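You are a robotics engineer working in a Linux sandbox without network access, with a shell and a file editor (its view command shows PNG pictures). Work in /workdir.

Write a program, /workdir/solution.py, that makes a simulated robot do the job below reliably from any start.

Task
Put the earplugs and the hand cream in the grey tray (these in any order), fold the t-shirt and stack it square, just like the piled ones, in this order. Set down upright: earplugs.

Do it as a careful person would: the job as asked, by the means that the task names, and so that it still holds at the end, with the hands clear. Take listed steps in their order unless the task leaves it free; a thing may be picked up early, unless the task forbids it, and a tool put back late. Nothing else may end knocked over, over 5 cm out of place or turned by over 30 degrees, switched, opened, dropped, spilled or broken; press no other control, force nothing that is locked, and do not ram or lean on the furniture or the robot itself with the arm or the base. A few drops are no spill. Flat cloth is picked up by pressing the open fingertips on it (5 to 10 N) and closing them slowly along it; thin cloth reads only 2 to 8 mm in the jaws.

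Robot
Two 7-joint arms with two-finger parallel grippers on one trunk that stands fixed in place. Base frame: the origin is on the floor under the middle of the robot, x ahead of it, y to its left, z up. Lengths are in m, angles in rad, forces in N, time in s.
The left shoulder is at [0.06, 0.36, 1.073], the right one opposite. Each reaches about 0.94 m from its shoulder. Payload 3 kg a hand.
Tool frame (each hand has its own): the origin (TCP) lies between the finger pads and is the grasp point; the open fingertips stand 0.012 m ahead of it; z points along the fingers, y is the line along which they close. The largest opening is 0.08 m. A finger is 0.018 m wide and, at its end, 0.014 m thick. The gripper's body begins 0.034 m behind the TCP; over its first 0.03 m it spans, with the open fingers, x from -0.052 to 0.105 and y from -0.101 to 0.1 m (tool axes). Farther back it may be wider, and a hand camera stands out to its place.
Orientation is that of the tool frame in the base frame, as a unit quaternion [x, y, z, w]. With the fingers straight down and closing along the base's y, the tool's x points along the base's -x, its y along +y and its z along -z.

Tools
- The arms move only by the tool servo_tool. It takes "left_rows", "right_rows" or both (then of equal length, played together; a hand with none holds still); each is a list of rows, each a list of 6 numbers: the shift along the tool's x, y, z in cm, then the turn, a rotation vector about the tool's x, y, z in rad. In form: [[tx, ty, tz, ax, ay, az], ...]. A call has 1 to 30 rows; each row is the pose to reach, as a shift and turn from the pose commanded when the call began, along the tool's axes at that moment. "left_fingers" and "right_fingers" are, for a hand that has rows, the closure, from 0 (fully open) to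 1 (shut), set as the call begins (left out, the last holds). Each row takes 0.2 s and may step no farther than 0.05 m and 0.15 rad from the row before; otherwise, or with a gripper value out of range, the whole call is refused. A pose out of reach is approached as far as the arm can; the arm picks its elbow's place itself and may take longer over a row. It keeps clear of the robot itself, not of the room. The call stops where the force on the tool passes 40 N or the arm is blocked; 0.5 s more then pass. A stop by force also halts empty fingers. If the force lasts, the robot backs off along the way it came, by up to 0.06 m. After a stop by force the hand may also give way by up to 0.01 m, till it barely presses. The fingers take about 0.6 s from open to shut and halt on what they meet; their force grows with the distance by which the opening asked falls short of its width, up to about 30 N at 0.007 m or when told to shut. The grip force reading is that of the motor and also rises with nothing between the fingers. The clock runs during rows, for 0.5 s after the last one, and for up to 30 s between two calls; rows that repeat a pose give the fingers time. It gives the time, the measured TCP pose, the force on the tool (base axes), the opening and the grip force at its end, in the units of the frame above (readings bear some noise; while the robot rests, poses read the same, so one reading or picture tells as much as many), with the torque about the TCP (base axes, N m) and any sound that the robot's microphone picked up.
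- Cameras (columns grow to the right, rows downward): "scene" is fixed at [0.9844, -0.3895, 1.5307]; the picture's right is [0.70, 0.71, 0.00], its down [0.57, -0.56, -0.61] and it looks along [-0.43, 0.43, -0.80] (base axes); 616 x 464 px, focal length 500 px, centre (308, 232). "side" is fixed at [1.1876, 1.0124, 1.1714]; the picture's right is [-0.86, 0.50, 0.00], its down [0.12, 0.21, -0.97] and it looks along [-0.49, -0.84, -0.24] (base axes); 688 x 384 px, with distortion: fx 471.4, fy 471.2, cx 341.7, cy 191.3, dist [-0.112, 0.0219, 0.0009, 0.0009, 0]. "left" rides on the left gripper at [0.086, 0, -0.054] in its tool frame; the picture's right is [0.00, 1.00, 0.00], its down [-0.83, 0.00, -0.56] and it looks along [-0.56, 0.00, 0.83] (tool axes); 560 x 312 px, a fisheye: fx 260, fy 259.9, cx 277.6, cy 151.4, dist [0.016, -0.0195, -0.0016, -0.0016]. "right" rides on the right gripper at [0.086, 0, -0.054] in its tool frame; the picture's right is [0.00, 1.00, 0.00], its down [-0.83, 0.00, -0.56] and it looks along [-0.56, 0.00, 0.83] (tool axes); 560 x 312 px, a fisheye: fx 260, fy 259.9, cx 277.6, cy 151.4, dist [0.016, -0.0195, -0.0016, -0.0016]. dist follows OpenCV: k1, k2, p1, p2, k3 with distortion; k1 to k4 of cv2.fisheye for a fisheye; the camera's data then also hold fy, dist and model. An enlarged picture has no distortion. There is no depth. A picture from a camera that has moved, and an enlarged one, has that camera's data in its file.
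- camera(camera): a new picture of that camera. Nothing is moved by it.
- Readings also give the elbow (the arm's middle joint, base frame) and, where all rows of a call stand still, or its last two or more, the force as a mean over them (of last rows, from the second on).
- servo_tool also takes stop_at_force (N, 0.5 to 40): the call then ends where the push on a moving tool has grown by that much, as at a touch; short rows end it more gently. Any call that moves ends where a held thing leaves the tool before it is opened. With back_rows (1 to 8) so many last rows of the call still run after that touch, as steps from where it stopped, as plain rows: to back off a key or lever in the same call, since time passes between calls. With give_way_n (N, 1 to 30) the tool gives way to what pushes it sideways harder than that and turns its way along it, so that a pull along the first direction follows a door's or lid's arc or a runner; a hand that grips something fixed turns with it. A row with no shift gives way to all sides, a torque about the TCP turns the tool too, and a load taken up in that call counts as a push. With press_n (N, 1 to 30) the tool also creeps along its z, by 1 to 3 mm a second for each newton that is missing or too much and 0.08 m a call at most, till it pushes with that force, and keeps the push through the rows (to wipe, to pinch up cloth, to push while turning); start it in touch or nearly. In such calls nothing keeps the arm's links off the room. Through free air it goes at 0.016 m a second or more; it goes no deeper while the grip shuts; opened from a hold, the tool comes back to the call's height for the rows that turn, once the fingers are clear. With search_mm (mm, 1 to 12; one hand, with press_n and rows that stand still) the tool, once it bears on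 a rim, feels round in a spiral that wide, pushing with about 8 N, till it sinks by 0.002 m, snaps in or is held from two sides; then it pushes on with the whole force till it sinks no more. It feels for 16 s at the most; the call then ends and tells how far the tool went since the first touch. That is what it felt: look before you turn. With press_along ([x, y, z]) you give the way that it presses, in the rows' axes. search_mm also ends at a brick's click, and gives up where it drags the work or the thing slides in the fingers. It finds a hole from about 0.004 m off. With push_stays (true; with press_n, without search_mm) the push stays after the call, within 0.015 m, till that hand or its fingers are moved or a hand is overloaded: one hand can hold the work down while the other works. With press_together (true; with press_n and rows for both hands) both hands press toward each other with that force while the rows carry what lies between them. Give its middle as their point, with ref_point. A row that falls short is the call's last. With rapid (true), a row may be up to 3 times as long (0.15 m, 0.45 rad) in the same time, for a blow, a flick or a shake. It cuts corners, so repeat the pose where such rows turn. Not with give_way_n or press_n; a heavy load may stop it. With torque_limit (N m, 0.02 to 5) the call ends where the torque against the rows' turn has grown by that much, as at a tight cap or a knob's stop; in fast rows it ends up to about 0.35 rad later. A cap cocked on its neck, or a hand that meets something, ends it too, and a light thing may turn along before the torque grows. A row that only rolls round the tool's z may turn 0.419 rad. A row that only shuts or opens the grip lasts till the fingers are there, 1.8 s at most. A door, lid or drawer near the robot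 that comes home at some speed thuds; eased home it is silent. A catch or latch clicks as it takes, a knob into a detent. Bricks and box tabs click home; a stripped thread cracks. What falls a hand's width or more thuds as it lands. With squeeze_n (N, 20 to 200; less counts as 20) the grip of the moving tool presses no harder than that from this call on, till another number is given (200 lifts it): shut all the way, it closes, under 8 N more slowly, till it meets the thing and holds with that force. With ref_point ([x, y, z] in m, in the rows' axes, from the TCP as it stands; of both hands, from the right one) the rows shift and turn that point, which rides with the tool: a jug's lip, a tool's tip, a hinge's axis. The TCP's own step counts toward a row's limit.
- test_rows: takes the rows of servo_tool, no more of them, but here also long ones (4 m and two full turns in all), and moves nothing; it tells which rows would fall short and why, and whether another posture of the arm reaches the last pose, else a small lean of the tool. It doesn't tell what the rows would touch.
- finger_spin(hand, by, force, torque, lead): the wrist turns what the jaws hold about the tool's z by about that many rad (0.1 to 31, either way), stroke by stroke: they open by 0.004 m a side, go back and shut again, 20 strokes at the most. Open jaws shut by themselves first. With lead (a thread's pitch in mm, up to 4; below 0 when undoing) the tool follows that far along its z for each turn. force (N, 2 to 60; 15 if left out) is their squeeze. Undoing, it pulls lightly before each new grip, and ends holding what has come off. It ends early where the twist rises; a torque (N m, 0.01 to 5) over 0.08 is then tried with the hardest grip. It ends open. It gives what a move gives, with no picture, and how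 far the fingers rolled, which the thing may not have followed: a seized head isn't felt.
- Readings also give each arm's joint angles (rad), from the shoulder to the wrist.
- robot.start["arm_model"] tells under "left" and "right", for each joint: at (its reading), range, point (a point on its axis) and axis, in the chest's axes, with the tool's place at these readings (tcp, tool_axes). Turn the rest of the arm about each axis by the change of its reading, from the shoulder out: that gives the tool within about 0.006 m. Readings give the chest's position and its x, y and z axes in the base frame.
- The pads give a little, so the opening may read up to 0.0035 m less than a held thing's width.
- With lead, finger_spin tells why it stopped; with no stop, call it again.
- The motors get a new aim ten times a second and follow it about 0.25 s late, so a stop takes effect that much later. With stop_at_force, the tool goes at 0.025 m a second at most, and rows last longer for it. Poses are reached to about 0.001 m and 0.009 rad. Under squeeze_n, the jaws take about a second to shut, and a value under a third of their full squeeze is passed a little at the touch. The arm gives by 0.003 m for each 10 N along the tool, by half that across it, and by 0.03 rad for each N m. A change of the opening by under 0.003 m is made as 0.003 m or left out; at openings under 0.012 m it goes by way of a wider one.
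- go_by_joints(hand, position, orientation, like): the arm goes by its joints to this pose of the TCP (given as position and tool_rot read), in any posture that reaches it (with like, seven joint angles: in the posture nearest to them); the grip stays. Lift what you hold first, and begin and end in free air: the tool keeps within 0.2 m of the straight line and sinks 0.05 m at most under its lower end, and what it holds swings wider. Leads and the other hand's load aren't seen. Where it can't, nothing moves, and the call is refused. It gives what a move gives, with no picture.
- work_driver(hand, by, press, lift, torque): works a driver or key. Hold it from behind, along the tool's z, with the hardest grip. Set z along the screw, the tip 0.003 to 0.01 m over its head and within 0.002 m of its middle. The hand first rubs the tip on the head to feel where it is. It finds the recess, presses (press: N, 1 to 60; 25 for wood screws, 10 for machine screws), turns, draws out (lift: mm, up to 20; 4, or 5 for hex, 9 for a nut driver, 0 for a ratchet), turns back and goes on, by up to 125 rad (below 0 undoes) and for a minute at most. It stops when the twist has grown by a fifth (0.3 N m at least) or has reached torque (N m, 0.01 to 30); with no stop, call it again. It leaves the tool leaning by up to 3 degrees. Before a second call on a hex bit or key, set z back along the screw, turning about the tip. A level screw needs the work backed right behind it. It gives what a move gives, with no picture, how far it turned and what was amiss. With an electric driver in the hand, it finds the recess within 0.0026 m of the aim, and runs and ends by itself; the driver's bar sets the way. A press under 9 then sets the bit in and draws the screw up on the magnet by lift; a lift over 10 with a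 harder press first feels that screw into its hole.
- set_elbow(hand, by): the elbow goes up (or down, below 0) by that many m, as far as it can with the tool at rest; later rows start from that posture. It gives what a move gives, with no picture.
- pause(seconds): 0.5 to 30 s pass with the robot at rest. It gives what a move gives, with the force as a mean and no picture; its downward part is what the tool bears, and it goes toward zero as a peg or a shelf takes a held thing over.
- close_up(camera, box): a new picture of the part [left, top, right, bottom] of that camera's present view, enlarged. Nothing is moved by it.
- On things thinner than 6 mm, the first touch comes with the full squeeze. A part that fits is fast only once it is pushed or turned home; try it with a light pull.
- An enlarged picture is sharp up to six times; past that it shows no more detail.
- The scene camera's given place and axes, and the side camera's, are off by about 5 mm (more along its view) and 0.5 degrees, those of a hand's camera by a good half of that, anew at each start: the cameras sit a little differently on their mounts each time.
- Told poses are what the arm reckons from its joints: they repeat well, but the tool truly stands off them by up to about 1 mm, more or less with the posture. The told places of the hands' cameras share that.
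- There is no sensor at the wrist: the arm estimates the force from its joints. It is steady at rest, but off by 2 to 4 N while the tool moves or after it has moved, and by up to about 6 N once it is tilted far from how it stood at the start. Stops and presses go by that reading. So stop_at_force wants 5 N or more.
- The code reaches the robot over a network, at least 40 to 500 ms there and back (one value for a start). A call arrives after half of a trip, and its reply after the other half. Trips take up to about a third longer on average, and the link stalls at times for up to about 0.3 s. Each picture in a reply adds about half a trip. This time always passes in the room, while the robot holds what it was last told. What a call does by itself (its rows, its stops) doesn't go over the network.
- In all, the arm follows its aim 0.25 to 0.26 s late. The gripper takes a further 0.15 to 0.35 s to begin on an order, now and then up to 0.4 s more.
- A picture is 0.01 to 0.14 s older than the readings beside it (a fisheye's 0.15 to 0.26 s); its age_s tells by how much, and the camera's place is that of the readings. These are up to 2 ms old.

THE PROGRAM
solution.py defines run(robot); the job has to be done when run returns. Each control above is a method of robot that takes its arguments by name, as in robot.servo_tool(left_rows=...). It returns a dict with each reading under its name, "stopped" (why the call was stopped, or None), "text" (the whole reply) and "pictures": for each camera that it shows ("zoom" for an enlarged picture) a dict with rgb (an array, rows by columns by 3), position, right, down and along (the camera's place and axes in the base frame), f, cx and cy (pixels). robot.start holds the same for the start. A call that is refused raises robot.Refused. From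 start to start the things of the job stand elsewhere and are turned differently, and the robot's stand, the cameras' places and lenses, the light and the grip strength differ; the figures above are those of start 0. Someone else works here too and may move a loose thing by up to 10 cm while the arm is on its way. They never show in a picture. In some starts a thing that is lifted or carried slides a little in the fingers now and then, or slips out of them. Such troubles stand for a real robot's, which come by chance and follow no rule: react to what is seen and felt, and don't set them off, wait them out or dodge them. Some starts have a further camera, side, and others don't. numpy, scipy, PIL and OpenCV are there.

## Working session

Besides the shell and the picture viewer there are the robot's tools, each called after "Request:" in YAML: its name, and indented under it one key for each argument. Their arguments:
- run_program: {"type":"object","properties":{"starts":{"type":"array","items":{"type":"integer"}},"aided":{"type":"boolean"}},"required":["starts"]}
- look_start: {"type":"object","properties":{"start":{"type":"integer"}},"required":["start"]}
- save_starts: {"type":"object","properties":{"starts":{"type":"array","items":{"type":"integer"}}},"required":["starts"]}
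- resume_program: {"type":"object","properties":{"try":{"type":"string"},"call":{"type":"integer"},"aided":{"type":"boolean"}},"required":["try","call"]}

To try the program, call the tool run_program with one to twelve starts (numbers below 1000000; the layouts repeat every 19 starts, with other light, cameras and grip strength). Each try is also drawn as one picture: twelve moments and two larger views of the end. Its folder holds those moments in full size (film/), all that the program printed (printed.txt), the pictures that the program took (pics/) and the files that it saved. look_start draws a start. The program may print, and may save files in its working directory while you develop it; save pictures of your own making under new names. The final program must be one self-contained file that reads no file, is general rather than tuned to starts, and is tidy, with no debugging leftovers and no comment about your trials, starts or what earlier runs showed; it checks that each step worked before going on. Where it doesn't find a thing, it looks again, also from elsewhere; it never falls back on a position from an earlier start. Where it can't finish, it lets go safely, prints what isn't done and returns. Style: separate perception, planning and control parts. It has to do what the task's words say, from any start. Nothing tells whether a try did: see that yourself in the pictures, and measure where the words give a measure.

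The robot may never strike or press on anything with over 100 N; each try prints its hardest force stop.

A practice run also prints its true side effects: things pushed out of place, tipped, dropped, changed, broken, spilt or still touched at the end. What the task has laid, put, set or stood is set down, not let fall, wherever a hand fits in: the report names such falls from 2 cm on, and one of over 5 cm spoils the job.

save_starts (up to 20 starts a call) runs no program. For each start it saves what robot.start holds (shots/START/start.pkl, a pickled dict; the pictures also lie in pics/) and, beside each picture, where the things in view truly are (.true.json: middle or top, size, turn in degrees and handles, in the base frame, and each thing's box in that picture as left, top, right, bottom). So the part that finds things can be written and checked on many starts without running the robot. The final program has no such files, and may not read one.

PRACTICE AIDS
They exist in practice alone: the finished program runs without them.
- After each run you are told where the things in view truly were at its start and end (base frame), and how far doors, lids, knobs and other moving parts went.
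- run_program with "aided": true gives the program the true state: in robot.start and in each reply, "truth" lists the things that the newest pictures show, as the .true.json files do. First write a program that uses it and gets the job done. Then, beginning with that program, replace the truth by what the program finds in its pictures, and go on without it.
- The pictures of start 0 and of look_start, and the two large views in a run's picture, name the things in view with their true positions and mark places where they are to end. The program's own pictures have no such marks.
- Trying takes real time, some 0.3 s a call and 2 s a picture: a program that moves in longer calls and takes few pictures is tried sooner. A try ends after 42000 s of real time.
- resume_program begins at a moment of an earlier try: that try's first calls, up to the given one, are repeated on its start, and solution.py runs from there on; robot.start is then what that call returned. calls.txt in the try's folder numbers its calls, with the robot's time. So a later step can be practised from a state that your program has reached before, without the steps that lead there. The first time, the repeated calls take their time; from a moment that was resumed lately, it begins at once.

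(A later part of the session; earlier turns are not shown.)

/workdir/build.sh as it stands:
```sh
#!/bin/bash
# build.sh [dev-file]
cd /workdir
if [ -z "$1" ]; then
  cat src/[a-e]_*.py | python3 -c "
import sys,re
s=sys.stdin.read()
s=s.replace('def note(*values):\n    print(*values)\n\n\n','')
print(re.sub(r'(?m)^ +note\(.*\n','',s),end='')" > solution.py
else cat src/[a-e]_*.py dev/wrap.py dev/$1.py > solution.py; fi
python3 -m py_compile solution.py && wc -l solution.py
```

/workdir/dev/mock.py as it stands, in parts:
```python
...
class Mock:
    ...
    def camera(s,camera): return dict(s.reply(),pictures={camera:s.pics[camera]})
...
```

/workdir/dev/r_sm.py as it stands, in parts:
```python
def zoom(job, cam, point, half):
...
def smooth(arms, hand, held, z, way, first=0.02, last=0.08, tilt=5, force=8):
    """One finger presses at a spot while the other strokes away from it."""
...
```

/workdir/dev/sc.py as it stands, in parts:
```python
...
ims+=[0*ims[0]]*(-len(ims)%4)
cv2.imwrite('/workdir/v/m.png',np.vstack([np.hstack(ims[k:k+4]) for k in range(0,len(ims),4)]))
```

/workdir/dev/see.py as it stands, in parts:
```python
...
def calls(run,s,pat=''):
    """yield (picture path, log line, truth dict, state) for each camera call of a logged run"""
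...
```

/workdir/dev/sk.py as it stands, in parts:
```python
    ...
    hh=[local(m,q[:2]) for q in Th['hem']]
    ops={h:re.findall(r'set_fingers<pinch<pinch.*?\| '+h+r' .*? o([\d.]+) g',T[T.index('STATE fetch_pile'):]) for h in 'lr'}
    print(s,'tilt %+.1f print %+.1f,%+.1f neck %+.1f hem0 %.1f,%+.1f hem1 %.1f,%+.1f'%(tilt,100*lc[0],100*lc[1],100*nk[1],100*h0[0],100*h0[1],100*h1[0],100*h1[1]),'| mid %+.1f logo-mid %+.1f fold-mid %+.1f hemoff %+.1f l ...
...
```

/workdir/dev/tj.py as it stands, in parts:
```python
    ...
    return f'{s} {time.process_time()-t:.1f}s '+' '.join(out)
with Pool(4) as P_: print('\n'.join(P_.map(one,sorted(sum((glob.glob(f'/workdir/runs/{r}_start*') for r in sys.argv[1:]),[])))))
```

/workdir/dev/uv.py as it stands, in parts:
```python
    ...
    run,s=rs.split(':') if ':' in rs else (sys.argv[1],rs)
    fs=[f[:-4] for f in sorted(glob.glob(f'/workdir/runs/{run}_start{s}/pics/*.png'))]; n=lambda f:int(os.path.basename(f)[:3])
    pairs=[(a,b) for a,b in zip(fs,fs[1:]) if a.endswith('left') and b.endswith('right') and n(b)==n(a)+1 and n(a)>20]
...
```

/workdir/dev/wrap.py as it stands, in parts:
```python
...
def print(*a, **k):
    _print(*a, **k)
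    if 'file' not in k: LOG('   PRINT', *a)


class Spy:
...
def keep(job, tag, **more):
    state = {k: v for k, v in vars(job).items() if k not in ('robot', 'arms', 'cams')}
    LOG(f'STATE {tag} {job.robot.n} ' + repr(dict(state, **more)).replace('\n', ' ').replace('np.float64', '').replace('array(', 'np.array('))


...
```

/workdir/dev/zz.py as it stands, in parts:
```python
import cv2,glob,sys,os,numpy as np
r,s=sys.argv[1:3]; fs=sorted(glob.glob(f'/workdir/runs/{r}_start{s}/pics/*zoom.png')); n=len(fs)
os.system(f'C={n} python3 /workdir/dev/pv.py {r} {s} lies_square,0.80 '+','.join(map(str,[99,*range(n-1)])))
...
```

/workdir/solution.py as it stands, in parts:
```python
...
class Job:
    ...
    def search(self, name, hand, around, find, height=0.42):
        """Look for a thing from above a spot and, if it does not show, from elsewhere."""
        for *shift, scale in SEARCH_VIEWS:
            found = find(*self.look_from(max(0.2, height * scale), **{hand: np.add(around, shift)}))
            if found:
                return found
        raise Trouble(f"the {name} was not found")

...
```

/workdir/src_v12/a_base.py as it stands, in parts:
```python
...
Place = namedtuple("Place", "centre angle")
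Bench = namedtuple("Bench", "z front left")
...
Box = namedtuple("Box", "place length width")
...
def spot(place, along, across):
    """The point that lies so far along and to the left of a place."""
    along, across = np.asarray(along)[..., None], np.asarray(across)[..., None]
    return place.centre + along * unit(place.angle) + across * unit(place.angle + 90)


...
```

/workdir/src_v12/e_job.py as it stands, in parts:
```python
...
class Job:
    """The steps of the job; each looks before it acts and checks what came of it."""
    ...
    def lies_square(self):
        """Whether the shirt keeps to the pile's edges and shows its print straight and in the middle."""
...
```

View /workdir/v/o.png

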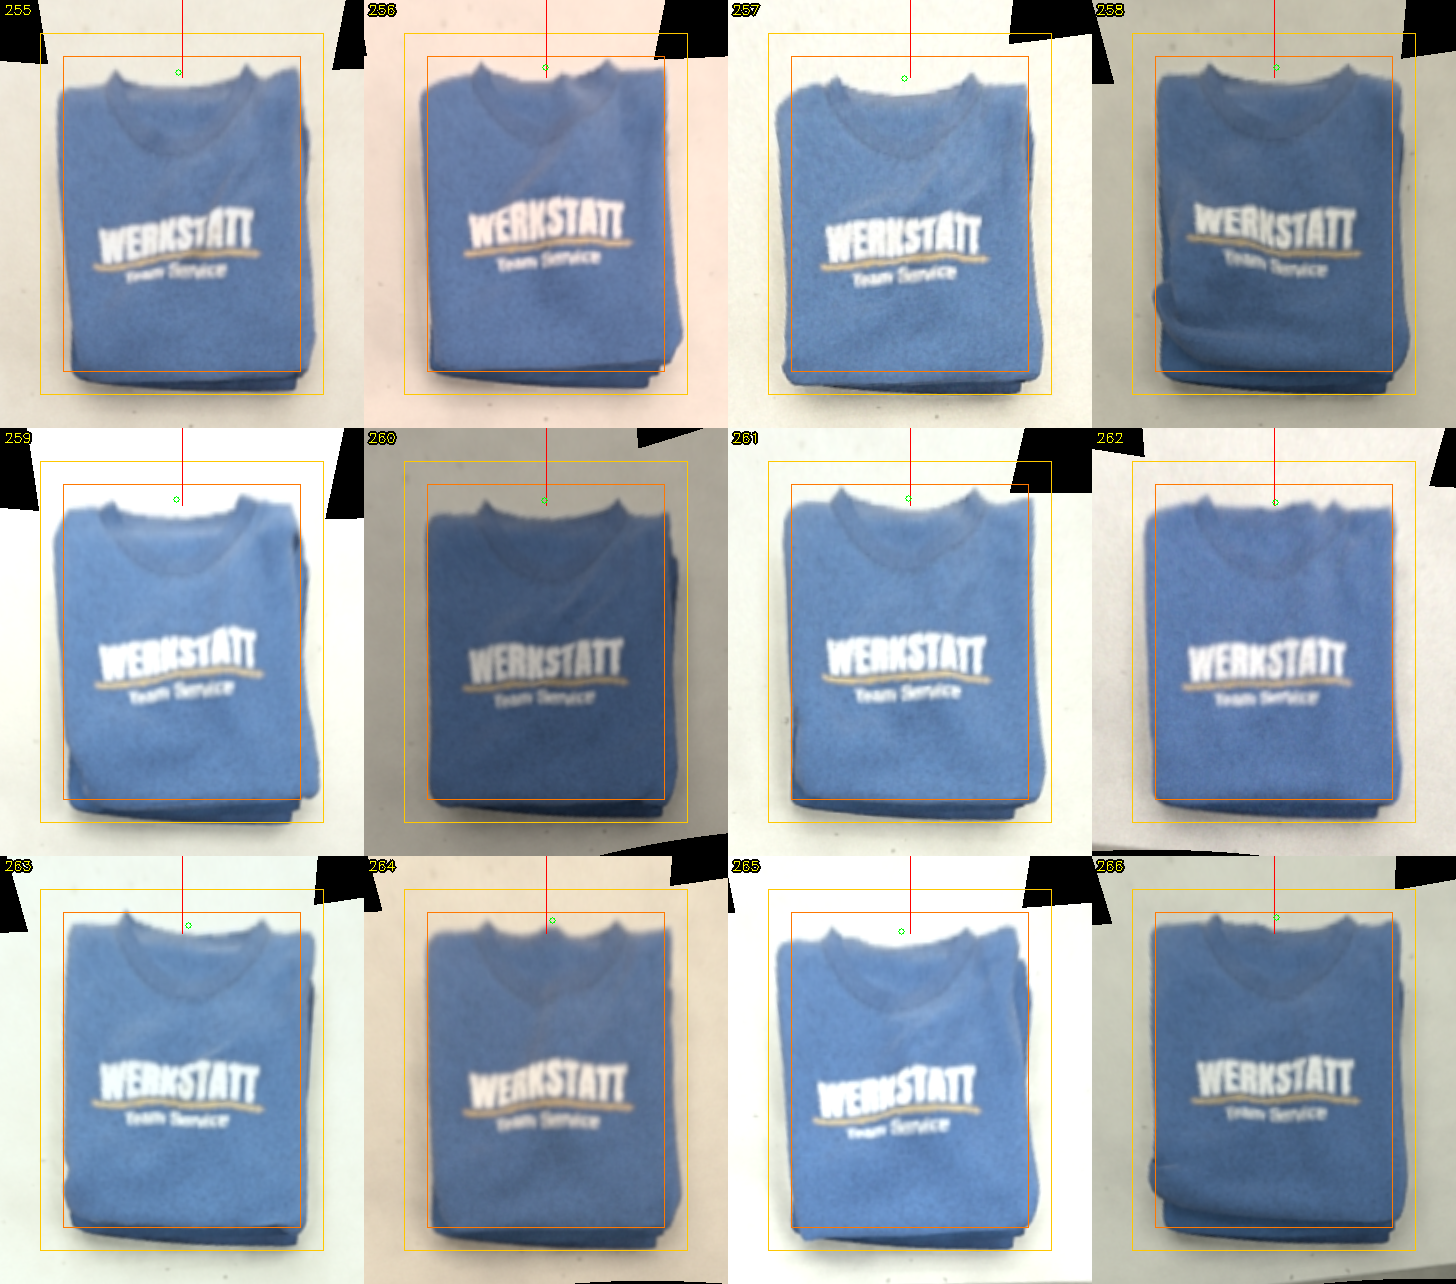

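```bash
cd /workdir && cat > dev/cz.py <<'E'
#!/usr/bin/env python3
# cz.py run:start,... : lies_square picture (raw crop, enlarged) and the film's moment 10
import sys,glob,json,cv2,numpy as np
ims=[]
for rs in sys.argv[1].split(','):
    r,s=rs.split(':'); d=f'/workdir/runs/{r}_start{s}'
    fs=sorted(glob.glob(d+'/pics/*.png')); k=max(i for i,f in enumerate(fs[:-1]) if 'right' in f and 'left' in fs[i+1])
    im=cv2.imread(fs[k])[0:130,170:400]; im=cv2.resize(im,None,fx=3,fy=3,interpolation=cv2.INTER_CUBIC)
    g=im[...,0].astype(float); m=np.median(g[150:300,200:500]); im=np.clip((im-m*0.35)*(200/m)*1.4,0,255).astype(np.uint8)
    f=cv2.imread(sorted(glob.glob(d+'/film/10_*'))[0]); f=cv2.resize(f,(int(f.shape[1]*390/f.shape[0]),390))[:,:700]; f=np.pad(f,((0,0),(0,700-f.shape[1]),(0,0)))
    cv2.putText(im,s,(4,20),0,0.7,(0,0,255),2); ims.append(np.hstack([im,f]))
cv2.imwrite('/workdir/v/m.png',np.vstack(ims))
E
python3 dev/cz.py 081:230,088:258,088:266,088:263; cat dev/r_sm.py; cat dev/sm.sh; python3 - <<'E'
import numpy as np
for r,s in (('081',230),('088',258),('088',266)):
    L=[l.split() for l in open(f'/workdir/runs/{r}_start{s}/calls.txt')]
    t=np.array([float(l[1]) for l in L]); d=np.diff(np.r_[0,t])
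    print(s,' '.join(f"{l[0]}:{'C' if l[3]=='camera' else '%.1f'%x}" for l,x in list(zip(L,d))[110:]))
E
```

```text
def zoom(job, cam, point, half):
    d = job.cams.get(cam) or job.robot.camera(camera=cam)['pictures'][cam]
    job.cams[cam] = d
    q = (np.array(point) - d['position']) @ np.array([d['right'], d['down'], d['along']]).T
    H, W = d['rgb'].shape[:2]
    u, v, r = d['cx'] + d['f'] * q[0] / q[2], d['cy'] + d['f'] * q[1] / q[2], d['f'] * half / q[2]
    r = min(r, W / 2 - 1, H / 1.5 - 1)
    u, v = np.clip(u, r, W - r), np.clip(v, 0.75 * r, H - 0.75 * r)
    job.robot.close_up(camera=cam, box=[int(u - r), int(v - 0.75 * r), int(u + r), int(v + 0.75 * r)])

def smooth(arms, hand, held, z, way, first=0.02, last=0.08, tilt=5, force=8):
    """One finger presses at a spot while the other strokes away from it."""
    axes = pose(held, z, wrap(way + 90 - 20, 180) + 20, tilt, way).axes
    away = axes[:, 1] * np.sign(axes[:2, 1] @ unit(way))
    at = lambda opening: Pose(lifted(held, z) - FINGERTIP * axes[:, 2] + away * (opening / 2 + 0.007), axes)
    arms.approach({hand: at(first)}, (0.08, 0.03, 0.01), first)
    arms.touch_down([hand], force)
    for opening in np.arange(first + 0.012, last + 0.001, 0.012):
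        arms.move({hand: shifted(arms.pose(hand), 0.006 * away)}, openings={hand: opening}, press_n=force)
    arms.rise([hand], 0.09)

def dev(robot):
    job = Job(Spy(robot)); job.cams = {}
    rep = job.robot.camera(camera='scene'); job.cams['scene'] = rep['pictures']['scene']
    T = rep['truth'] + job.robot.camera(camera='right')['truth']
    t = max((t for t in T if 'folded' in t['name']), key=lambda t: t['centre'][2])
    place = Place(np.array(t['centre'][:2]), t['yaw'] + 88.5)
    job.bench = Bench(0.7404, 0.54, 0.54); job.pile_height = 0.058
    job.pile = Box(Place(spot(place, -0.017, -0.004), place.angle), 0.33, 0.269)
    keep(job, 'x')
    place, z = job.pile.place, job.bench.z + job.pile_height
    def look():
        job.lies_square(); zoom(job, 'scene', (*place.centre, z), 0.24)
    look()
    for along, across, way in ((-0.05, 0.085, 165), (-0.09, 0.07, 145)):
        smooth(job.arms, 'right', spot(place, along, across), z, place.angle + way)
        look()
#!/bin/bash
# sm.sh run:start,... indices
cd /workdir
python3 - "$@" <<'PY'
import sys,os,glob,cv2,numpy as np
rows=[]
for rs in sys.argv[1].split(','):
    r,s=rs.split(':'); n=len(sys.argv[2].split(','))
    os.system(f'R=0.0013 C={n} python3 dev/pv.py {r} {s} lies_square,0.80 {sys.argv[2]}')
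    a=cv2.imread('v/o.png'); zs=sorted(glob.glob(f'runs/{r}_start{s}/pics/*zoom*.png')); zs=[zs[0],zs[-1]] if zs else []
    rows.append(np.hstack([a]+[cv2.resize(cv2.imread(f),(a.shape[0]*4//3,a.shape[0]))[:,50:-50] for f in zs]))
w=max(r.shape[1] for r in rows)
cv2.imwrite('v/o.png',np.vstack([np.pad(r,((0,0),(0,w-r.shape[1]),(0,0))) for r in rows]))
PY
230 111:1.7 112:1.6 113:1.0 114:1.4 115:1.2 116:3.0 117:1.3 118:3.4 119:5.2 120:3.1 121:C 122:C 123:3.5 124:5.1 125:3.0 126:C 127:C 128:1.1 129:1.6 130:1.2 131:1.0 132:3.5 133:1.3 134:1.2 135:6.4 136:1.2 137:2.9 138:C 139:C 140:3.9 141:2.5 142:C 143:2.5 144:1.2 145:1.2 146:5.6 147:1.1 148:2.0 149:C 150:2.8 151:1.2 152:1.2 153:1.4 154:1.8 155:2.2 156:C 157:4.5 158:1.4 159:1.2 160:5.6 161:1.4 162:1.8 163:1.4 164:1.3 165:1.2 166:5.6 167:5.1 168:3.2 169:3.2 170:3.0 171:1.4 172:1.0 173:2.5 174:2.7 175:1.2 176:1.3 177:1.2 178:1.3 179:1.3 180:1.3 181:1.4 182:1.0 183:1.8 184:1.2 185:2.0 186:1.2 187:1.2 188:1.3 189:1.4 190:1.3 191:1.3 192:1.0 193:2.2 194:C 195:2.7 196:C 197:3.3 198:2.2 199:2.5 200:6.6 201:6.6 202:6.7 203:5.8 204:1.2 205:1.2 206:1.8 207:C 208:1.2 209:C 210:1.3 211:C 212:3.3 213:19.0 214:1.4 215:2.2 216:1.9 217:C 218:3.9 219:3.5 220:1.4 221:3.0 222:C
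258 111:C 112:C 113:4.2 114:C 115:3.0 116:1.4 117:1.4 118:4.9 119:1.2 120:2.2 121:2.8 122:C 123:2.8 124:1.3 125:1.4 126:1.4 127:1.4 128:1.5 129:1.1 130:2.3 131:C 132:4.7 133:1.6 134:1.4 135:2.1 136:1.7 137:2.0 138:1.6 139:1.3 140:1.4 141:5.8 142:5.2 143:3.4 144:3.2 145:3.2 146:1.4 147:1.3 148:2.7 149:3.6 150:1.3 151:1.4 152:1.9 153:1.4 154:1.4 155:1.5 156:1.4 157:1.6 158:1.4 159:1.3 160:2.1 161:1.3 162:1.5 163:1.3 164:1.4 165:1.2 166:1.5 167:1.5 168:1.5 169:1.4 170:2.0 171:2.3 172:C 173:2.9 174:C 175:3.5 176:2.6 177:1.4 178:6.7 179:6.8 180:6.7 181:3.8 182:1.4 183:1.4 184:2.0 185:C 186:1.4 187:C 188:2.2 189:C 190:4.3 191:18.9 192:1.5 193:3.0 194:2.5 195:C 196:5.1 197:5.1 198:1.6 199:3.3 200:C
266 111:6.2 112:1.5 113:3.1 114:C 115:C 116:4.2 117:2.7 118:C 119:2.8 120:1.5 121:1.4 122:5.0 123:1.2 124:2.2 125:C 126:3.1 127:1.4 128:1.4 129:1.4 130:1.6 131:1.2 132:2.6 133:C 134:4.8 135:1.6 136:1.4 137:1.4 138:2.8 139:1.6 140:2.1 141:1.6 142:1.4 143:1.4 144:5.8 145:5.4 146:3.4 147:3.2 148:3.2 149:1.6 150:1.4 151:2.8 152:2.8 153:1.4 154:1.5 155:1.4 156:1.4 157:1.4 158:1.4 159:1.4 160:1.6 161:1.5 162:1.5 163:1.5 164:1.2 165:2.1 166:1.4 167:1.4 168:1.4 169:1.4 170:1.4 171:1.3 172:1.5 173:1.5 174:1.5 175:1.5 176:1.2 177:2.5 178:C 179:3.0 180:C 181:3.7 182:2.4 183:3.0 184:6.8 185:6.9 186:6.8 187:6.8 188:1.0 189:1.4 190:1.5 191:2.7 192:C 193:1.5 194:C 195:1.7 196:C 197:3.6 198:17.3 199:1.7 200:2.3 201:1.8 202:C
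```

View /workdir/v/m.png

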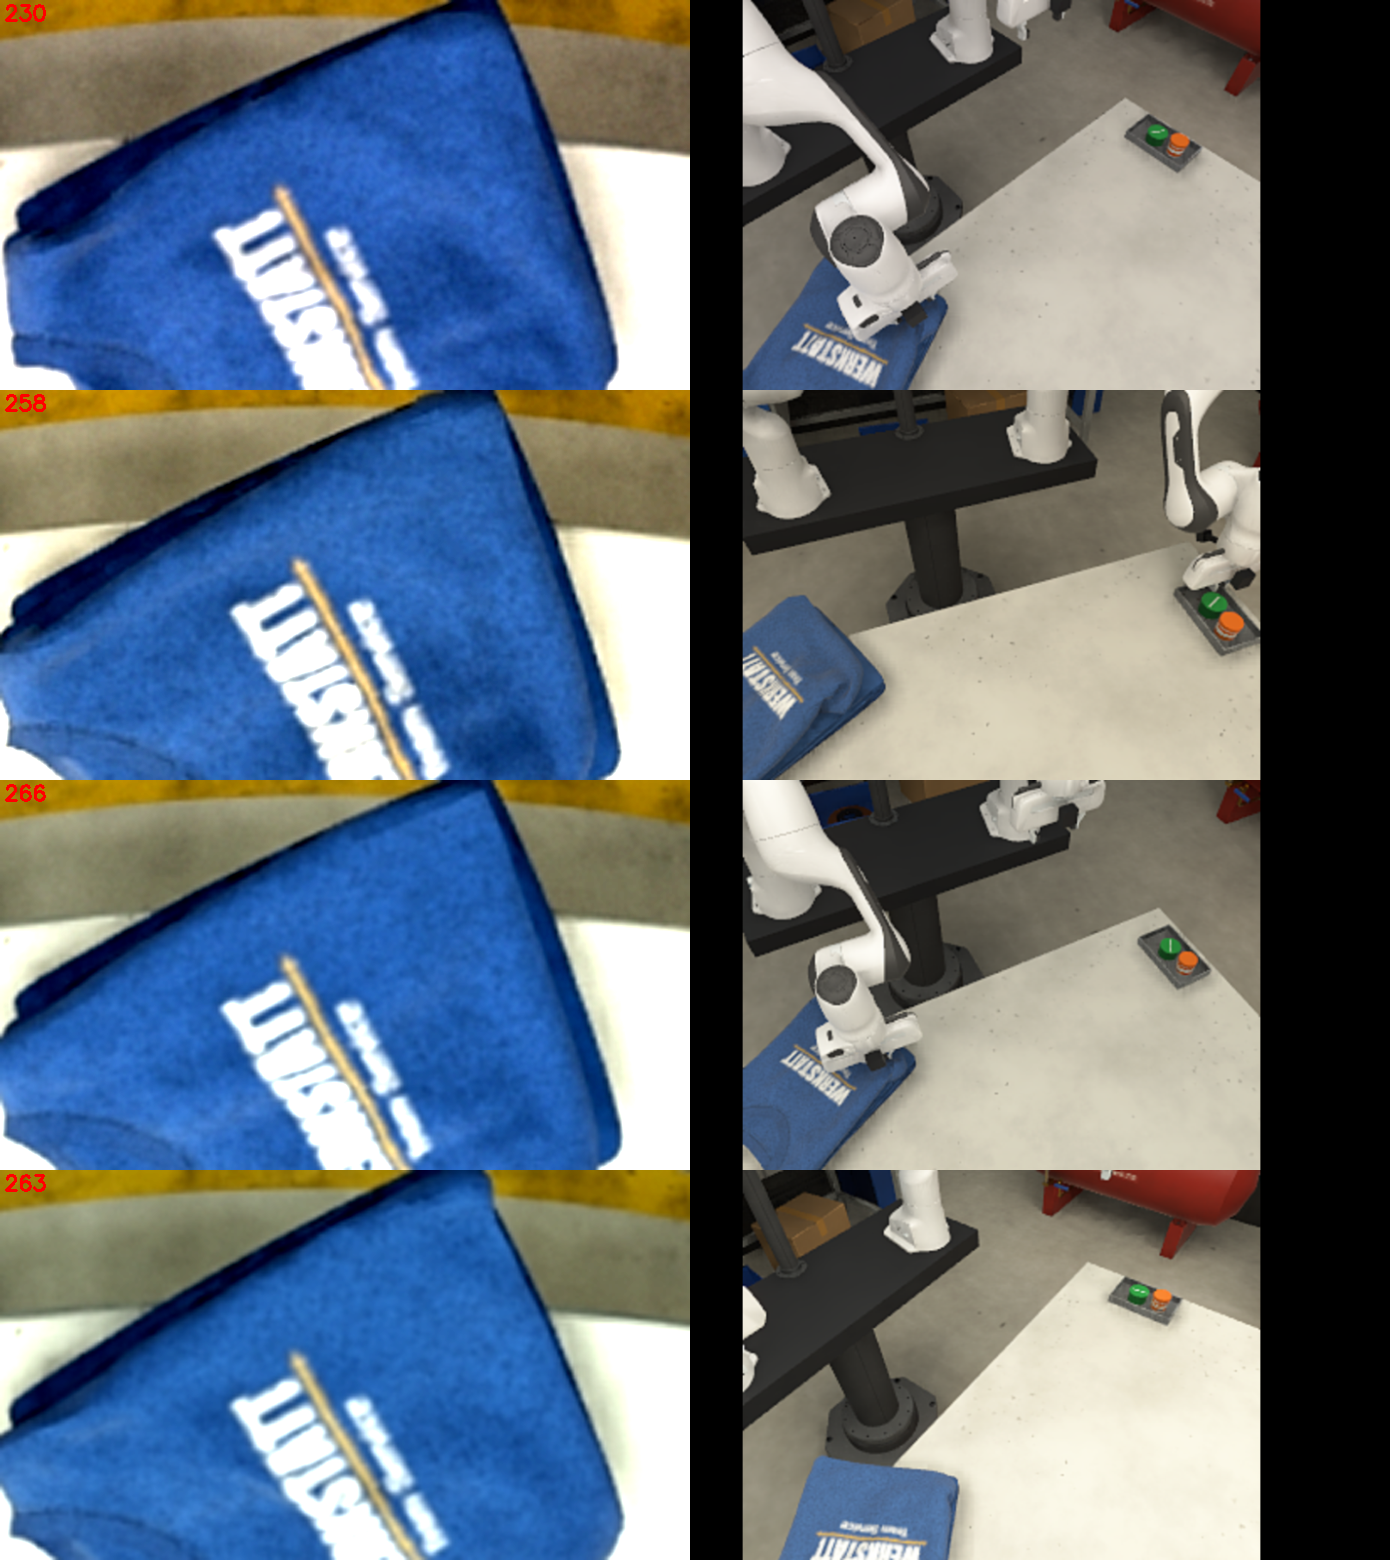

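```bash
cd /workdir && python3 - <<'E'
s=open('dev/r_sm.py').read()
head=s[:s.index('def smooth(')]
open('dev/r_sm2.py','w').write(head+'''
def setup(robot):
    job = Job(Spy(robot)); job.cams = {}
    rep = job.robot.camera(camera='scene'); job.cams['scene'] = rep['pictures']['scene']
    T = rep['truth'] + job.robot.camera(camera='right')['truth']
    t = max((t for t in T if 'folded' in t['name']), key=lambda t: t['centre'][2])
    place = Place(np.array(t['centre'][:2]), t['yaw'] + 88.5)
    job.bench = Bench(0.7404, 0.54, 0.54); job.pile_height = 0.058
    job.pile = Box(Place(spot(place, -0.017, -0.004), place.angle), 0.33, 0.269)
    keep(job, 'x')
    return job

def look(job):
    place, z = job.pile.place, job.bench.z + job.pile_height
    job.lies_square(); zoom(job, 'scene', (*spot(place, -0.08, 0.06), z), 0.17)

def stroke(job, from_end, from_side, way):
    place, length, width = job.pile
    held = Place(spot(place, from_end - length / 2, width / 2 - from_side), place.angle + way)
    job.arms.smooth("right", held, job.bench.z + job.pile_height)

def dev(robot):
    job = setup(robot); look(job)
    for s in ((0.16, 0.04, 175), (0.115, 0.05, 165), (0.075, 0.06, 148)):
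        stroke(job, *s); look(job)
''')
E
./build.sh r_sm2
```

```text
1532 solution.py
```

Request:
resume_program:
  try: "088_start258"
  call: 148
  aided: true

```text
start 258: the program ran to its end; ended at 379 s after 47 calls; force stops 0; side effects: tee pile was pushed out of place; picture: runs/089_start258/film.png
truly, at the start (base frame, m): earplugs middle [0.61, 0.093, 0.763], turned 175.0 degrees; grey tray top [0.767, 0.255, 0.744], turned -93.0 degrees; hand cream middle [0.782, 0.097, 0.755], turned -66.0 degrees; work t-shirt middle [0.79, -0.241, 0.757], its own corners (two of the hem, then the upper outer ends) [[0.758, -0.388, 0.742], [0.78, -0.382, 0.741], [0.596, -0.181, 0.741], [0.687, -0.274, 0.746]], the middle of its top edge [0.854, 0.012, 0.746], 32% lying open; grey tray middle [0.767, 0.255, 0.752], turned -93.0 degrees
truly, at the end (base frame, m): earplugs middle [0.803, 0.455, 0.767], turned 173.0 degrees; grey tray top [0.76, 0.467, 0.744], turned -90.0 degrees; hand cream middle [0.741, 0.465, 0.759], turned -66.0 degrees; work t-shirt middle [0.648, -0.43, 0.793], its own corners (two of the hem, then the upper outer ends) [[0.718, -0.567, 0.781], [0.679, -0.565, 0.782], [0.713, -0.428, 0.794], [0.615, -0.492, 0.786]], the middle of its top edge [0.733, -0.576, 0.781], 26% lying open; folded work t-shirt middle [0.654, -0.441, 0.769], turned -152.0 degrees; folded work t-shirt middle [0.641, -0.446, 0.749], turned -155.0 degrees
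```

```bash
cd /workdir && cat > dev/sm2.py <<'E'
#!/usr/bin/env python3
# sm2.py run:start,... : top view (lower half) over zoom, one column per look
import sys,os,glob,cv2,numpy as np
rows=[]
for rs in sys.argv[1].split(','):
    r,s=rs.split(':'); zs=sorted(glob.glob(f'runs/{r}_start{s}/pics/*zoom*.png')); n=len(zs)
    os.system(f'R=0.0011 C={n} G=0.8 python3 dev/pv.py {r} {s} lies_square,0.80 {",".join(map(str,range(n)))}')
    a=cv2.imread('v/o.png'); w=a.shape[1]//n
    rows.append(np.vstack([a[int(os.environ.get('T',190)):],np.hstack([cv2.resize(cv2.imread(f),(w,w*3//4),interpolation=cv2.INTER_AREA) for f in zs])]))
w=max(r.shape[1] for r in rows)
cv2.imwrite('v/o.png',np.vstack([np.pad(r,((0,0),(0,w-r.shape[1]),(0,0))) for r in rows]))
E
python3 dev/sm2.py 089:258; grep -v "T folded" runs/089_start258/log.txt | sed -E 's/ q[-0-9.,]+//' | cut -c1-210
```

```text
[1] setup<dev<<module> scene t=None w=96080
      T hem 0.714,-0.571,0.781 0.676,-0.568,0.782 cuff 0.714,-0.430,0.796 0.614,-0.493,0.786 neck 0.729,-0.583,0.781 top 0.834 C 0.841,-0.511 0.678,-0.271 0.463,-0.344 0.603,-0.631
[2] setup<dev<<module> right t=None w=96081
      T hem 0.714,-0.571,0.781 0.676,-0.568,0.782 cuff 0.714,-0.430,0.796 0.614,-0.493,0.786 neck 0.729,-0.583,0.781 top 0.834 C 0.841,-0.511 0.678,-0.271 0.463,-0.344 0.603,-0.631
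STATE x 2 {'bench': Bench(z=0.7404, front=0.54, left=0.54), 'mount_shift': {'left': np.array([0., 0., 0.]), 'right': np.array([0., 0., 0.])}, 'pile': Box(place=Place(centre=np.array([ 0.64307097, -0.42837809]),
[3] search<lies_square<look 1 t=317.9 w=96082 | r 0.544,-0.428,1.160 F-0,-0,1 o80.1 g0
[4] search<lies_square<look right t=None w=96083
      T hem 0.714,-0.571,0.781 0.676,-0.568,0.782 cuff 0.714,-0.430,0.796 0.614,-0.493,0.786 neck 0.729,-0.583,0.781 top 0.834 C 0.841,-0.511 0.678,-0.271 0.463,-0.344 0.603,-0.631
   # square 0.0206 (np.float64(-0.016868012266940475), np.float64(0.006477526566566334)) 1.8499
[5] zoom<look<dev scene t=None w=96084
      T hem 0.714,-0.571,0.781 0.676,-0.568,0.782 cuff 0.714,-0.430,0.796 0.614,-0.493,0.786 neck 0.729,-0.583,0.781 top 0.834 C 0.841,-0.511 0.678,-0.271 0.463,-0.344 0.603,-0.631
[6] approach<smooth<stroke 10 t=321.6 w=96105 | r 0.721,-0.365,0.822 F-0,1,1 o20.6 g0
[7] touch_down<smooth<stroke 3 t=323.0 w=96164 | r 0.722,-0.365,0.817 F0,0,3 o20.6 g0
[8] touch_down<smooth<stroke 3 t=324.4 w=96190 | r 0.721,-0.365,0.813 F-0,0,3 o20.4 g0
[9] touch_down<smooth<stroke 3 t=325.7 w=96220 | r 0.721,-0.364,0.809 F0,-0,5 o20.4 g0
[10] touch_down<smooth<stroke 3 t=327.1 w=96244 | r 0.721,-0.364,0.807 F0,-1,6 o20.2 g0
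[11] touch_down<smooth<stroke 3 t=328.5 w=96264 | r 0.721,-0.364,0.806 F0,-0,5 o20.2 g0
[12] touch_down<smooth<stroke 3 t=329.8 w=96283 | r 0.721,-0.364,0.805 F-0,-0,7 o20.2 g0
[13] set_fingers<smooth<stroke 1 t=331.2 w=96303 | r 0.722,-0.364,0.805 F1,-0,7 o31.3 g0
[14] smooth<stroke<dev 1 t=332.7 w=96326 | r 0.720,-0.359,0.805 F2,-2,7 o43.2 g0
[15] smooth<stroke<dev 1 t=334.2 w=96348 | r 0.718,-0.353,0.805 F1,-3,7 o55.3 g0
[16] smooth<stroke<dev 1 t=335.7 w=96370 | r 0.715,-0.347,0.805 F2,-2,7 o67.8 g0
[17] smooth<stroke<dev 1 t=337.2 w=96393 | r 0.713,-0.341,0.805 F-1,0,6 o79.4 g0
[18] rise<smooth<stroke 2 t=338.4 w=96410 | r 0.712,-0.341,0.892 F-0,-0,0 o79.7 g0
[19] search<lies_square<look 7 t=340.6 w=96418 | r 0.544,-0.429,1.161 F-0,0,-1 o79.7 g0
[20] search<lies_square<look right t=None w=96419
      T hem 0.718,-0.566,0.781 0.679,-0.565,0.782 cuff 0.713,-0.427,0.794 0.615,-0.492,0.786 neck 0.733,-0.576,0.781 top 0.826 C 0.843,-0.499 0.675,-0.263 0.460,-0.353 0.609,-0.629
   # square 0.0187 (np.float64(-0.018274871661048964), np.float64(0.006099225224201544)) 2.7174
[21] zoom<look<dev scene t=None w=96420
      T hem 0.718,-0.566,0.781 0.679,-0.565,0.782 cuff 0.713,-0.427,0.794 0.615,-0.492,0.786 neck 0.733,-0.576,0.781 top 0.826 C 0.843,-0.499 0.675,-0.263 0.460,-0.353 0.609,-0.629
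[22] approach<smooth<stroke 10 t=344.2 w=96429 | r 0.695,-0.328,0.821 F-1,1,2 o19.6 g0
[23] touch_down<smooth<stroke 3 t=345.6 w=96451 | r 0.695,-0.328,0.816 F-2,1,3 o19.6 g0
[24] touch_down<smooth<stroke 3 t=347.0 w=96474 | r 0.694,-0.328,0.812 F0,0,3 o19.6 g0
[25] touch_down<smooth<stroke 3 t=348.4 w=96496 | r 0.695,-0.327,0.809 F-0,-1,6 o19.6 g0
[26] set_fingers<smooth<stroke 1 t=349.6 w=96515 | r 0.695,-0.326,0.809 F-0,2,6 o30.8 g0
[27] smooth<stroke<dev 1 t=351.1 w=96540 | r 0.694,-0.321,0.808 F0,1,6 o43.3 g0
[28] smooth<stroke<dev 1 t=352.6 w=96565 | r 0.693,-0.315,0.809 F0,1,6 o55.9 g0
[29] smooth<stroke<dev 1 t=354.0 w=96589 | r 0.692,-0.309,0.809 F-0,-1,6 o67.8 g0
[30] smooth<stroke<dev 1 t=355.5 w=96611 | r 0.691,-0.304,0.809 F-0,-1,8 o79.6 g0
[31] rise<smooth<stroke 2 t=356.7 w=96628 | r 0.689,-0.304,0.895 F-0,1,0 o79.7 g0
[32] search<lies_square<look 7 t=358.9 w=96632 | r 0.544,-0.429,1.161 F-0,1,0 o79.7 g0
[33] search<lies_square<look right t=None w=96633
      T hem 0.718,-0.567,0.781 0.679,-0.565,0.782 cuff 0.713,-0.428,0.794 0.615,-0.492,0.786 neck 0.733,-0.576,0.781 top 0.824 C 0.843,-0.499 0.675,-0.257 0.460,-0.352 0.609,-0.629
   # square 0.0205 (np.float64(-0.016271313104656106), np.float64(0.007261537521769812)) 1.6811
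[34] zoom<look<dev scene t=None w=96634
      T hem 0.718,-0.567,0.781 0.679,-0.565,0.782 cuff 0.713,-0.428,0.794 0.615,-0.492,0.786 neck 0.733,-0.576,0.781 top 0.824 C 0.843,-0.499 0.675,-0.257 0.460,-0.352 0.609,-0.629
[35] approach<smooth<stroke 10 t=362.6 w=96642 | r 0.672,-0.298,0.820 F-0,-1,1 o19.7 g0
[36] touch_down<smooth<stroke 3 t=363.9 w=96662 | r 0.672,-0.298,0.814 F-0,0,4 o19.7 g0
[37] touch_down<smooth<stroke 3 t=365.3 w=96681 | r 0.672,-0.298,0.811 F-1,0,4 o19.7 g0
[38] touch_down<smooth<stroke 3 t=366.6 w=96700 | r 0.673,-0.298,0.809 F0,-0,6 o19.7 g0
[39] set_fingers<smooth<stroke 1 t=367.8 w=96731 | r 0.673,-0.296,0.808 F-0,2,7 o31.3 g0
[40] smooth<stroke<dev 1 t=369.3 w=96769 | r 0.673,-0.291,0.808 F-1,1,6 o43.9 g0
[41] smooth<stroke<dev 1 t=370.8 w=96808 | r 0.674,-0.285,0.809 F-2,0,7 o55.8 g0
[42] smooth<stroke<dev 1 t=372.2 w=96844 | r 0.675,-0.280,0.809 F-0,-2,7 o68.0 g1
[43] smooth<stroke<dev 1 t=373.7 w=96870 | r 0.676,-0.273,0.809 F-1,-0,7 o80.1 g0
[44] rise<smooth<stroke 2 t=375.6 w=96889 | r 0.675,-0.274,0.897 F-0,0,-0 o80.1 g0
[45] search<lies_square<look 7 t=377.9 w=96891 | r 0.544,-0.428,1.160 F-0,2,1 o80.1 g0
[46] search<lies_square<look right t=None w=96892
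      T hem 0.718,-0.567,0.781 0.679,-0.565,0.782 cuff 0.713,-0.428,0.794 0.615,-0.492,0.786 neck 0.733,-0.576,0.781 top 0.825 C 0.843,-0.500 0.675,-0.257 0.460,-0.352 0.609,-0.629
   # square 0.0187 (np.float64(-0.016724586809060738), np.float64(0.006972747793553083)) 1.0651
[47] zoom<look<dev scene t=None w=96893
      T hem 0.718,-0.567,0.781 0.679,-0.565,0.782 cuff 0.713,-0.428,0.794 0.615,-0.492,0.786 neck 0.733,-0.576,0.781 top 0.825 C 0.843,-0.500 0.675,-0.257 0.460,-0.352 0.609,-0.629
```

View /workdir/v/o.png

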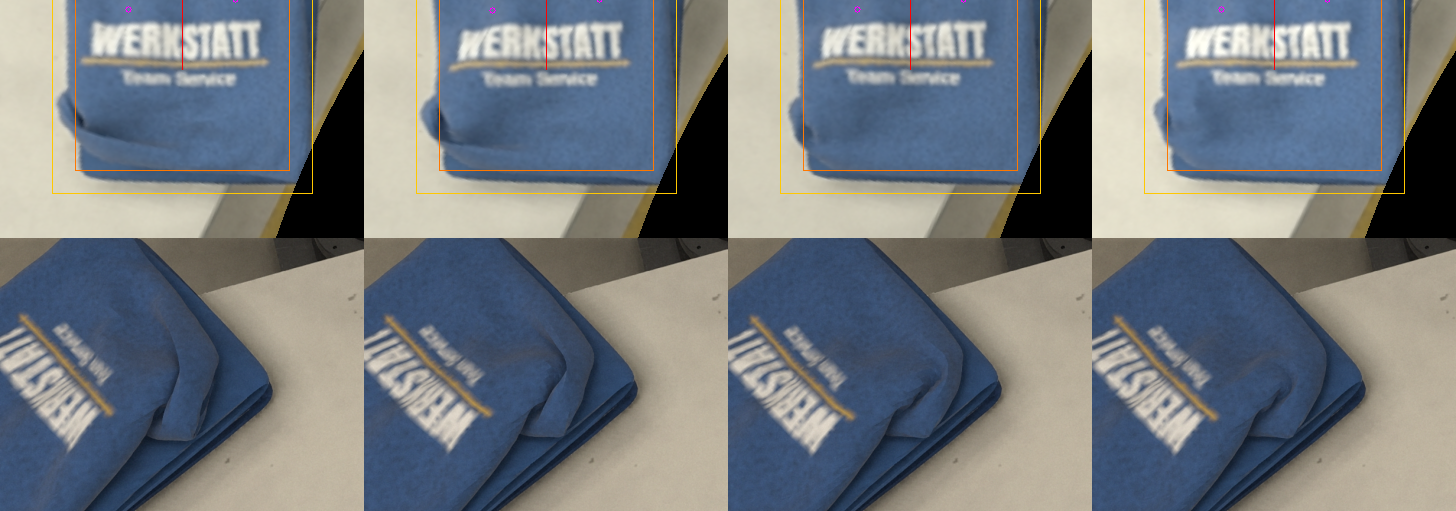

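```bash
cd /workdir && cp solution_v12.py solution.py && python3 - <<'E'
import os,re,cv2,numpy as np,glob
ims=[]
for r in ('080','082'):
    ss=[d.split('start')[-1] for d in sorted(glob.glob(f'runs/{r}_start*'))]
    os.system(f'R=0.001 C=12 G=0.7 python3 dev/pv.py {r} {",".join(ss)} lies_square,0.80 0')
    a=cv2.imread('v/o.png'); w=a.shape[1]//12
    for i,s in enumerate(ss):
        T=open(f'runs/{r}_start{s}/log.txt').read(); T=T[T.index('STATE fetch_pile'):]
        L=re.findall(r'(?:set_fingers<pinch<pinch|\] fold_onto_pile<).*?\| l .*? o([\d.]+) g',T)[:-1]
        top=re.search(r'lies_square.*?top (\S+)',T,re.S)[1]
        im=a[230:450,i*w+30:i*w+270].astype(float); m=np.median(im[60:120,100:200,0]); im=np.clip((im-0.3*m)*250/m,0,255).astype(np.uint8)
        cv2.putText(im,f'{s} top{top}',(2,12),0,0.42,(0,0,255),1); cv2.putText(im,' '.join(L),(2,215),0,0.42,(0,0,255),1); ims.append(im)
cv2.imwrite('v/m.png',np.vstack([np.hstack(ims[k:k+6]) for k in range(0,24,6)]))
E
python3 dev/uv.py 088 255,256,257,258,259,260,261,262,263,264,265,266 -1
```

```text
(no output)
```

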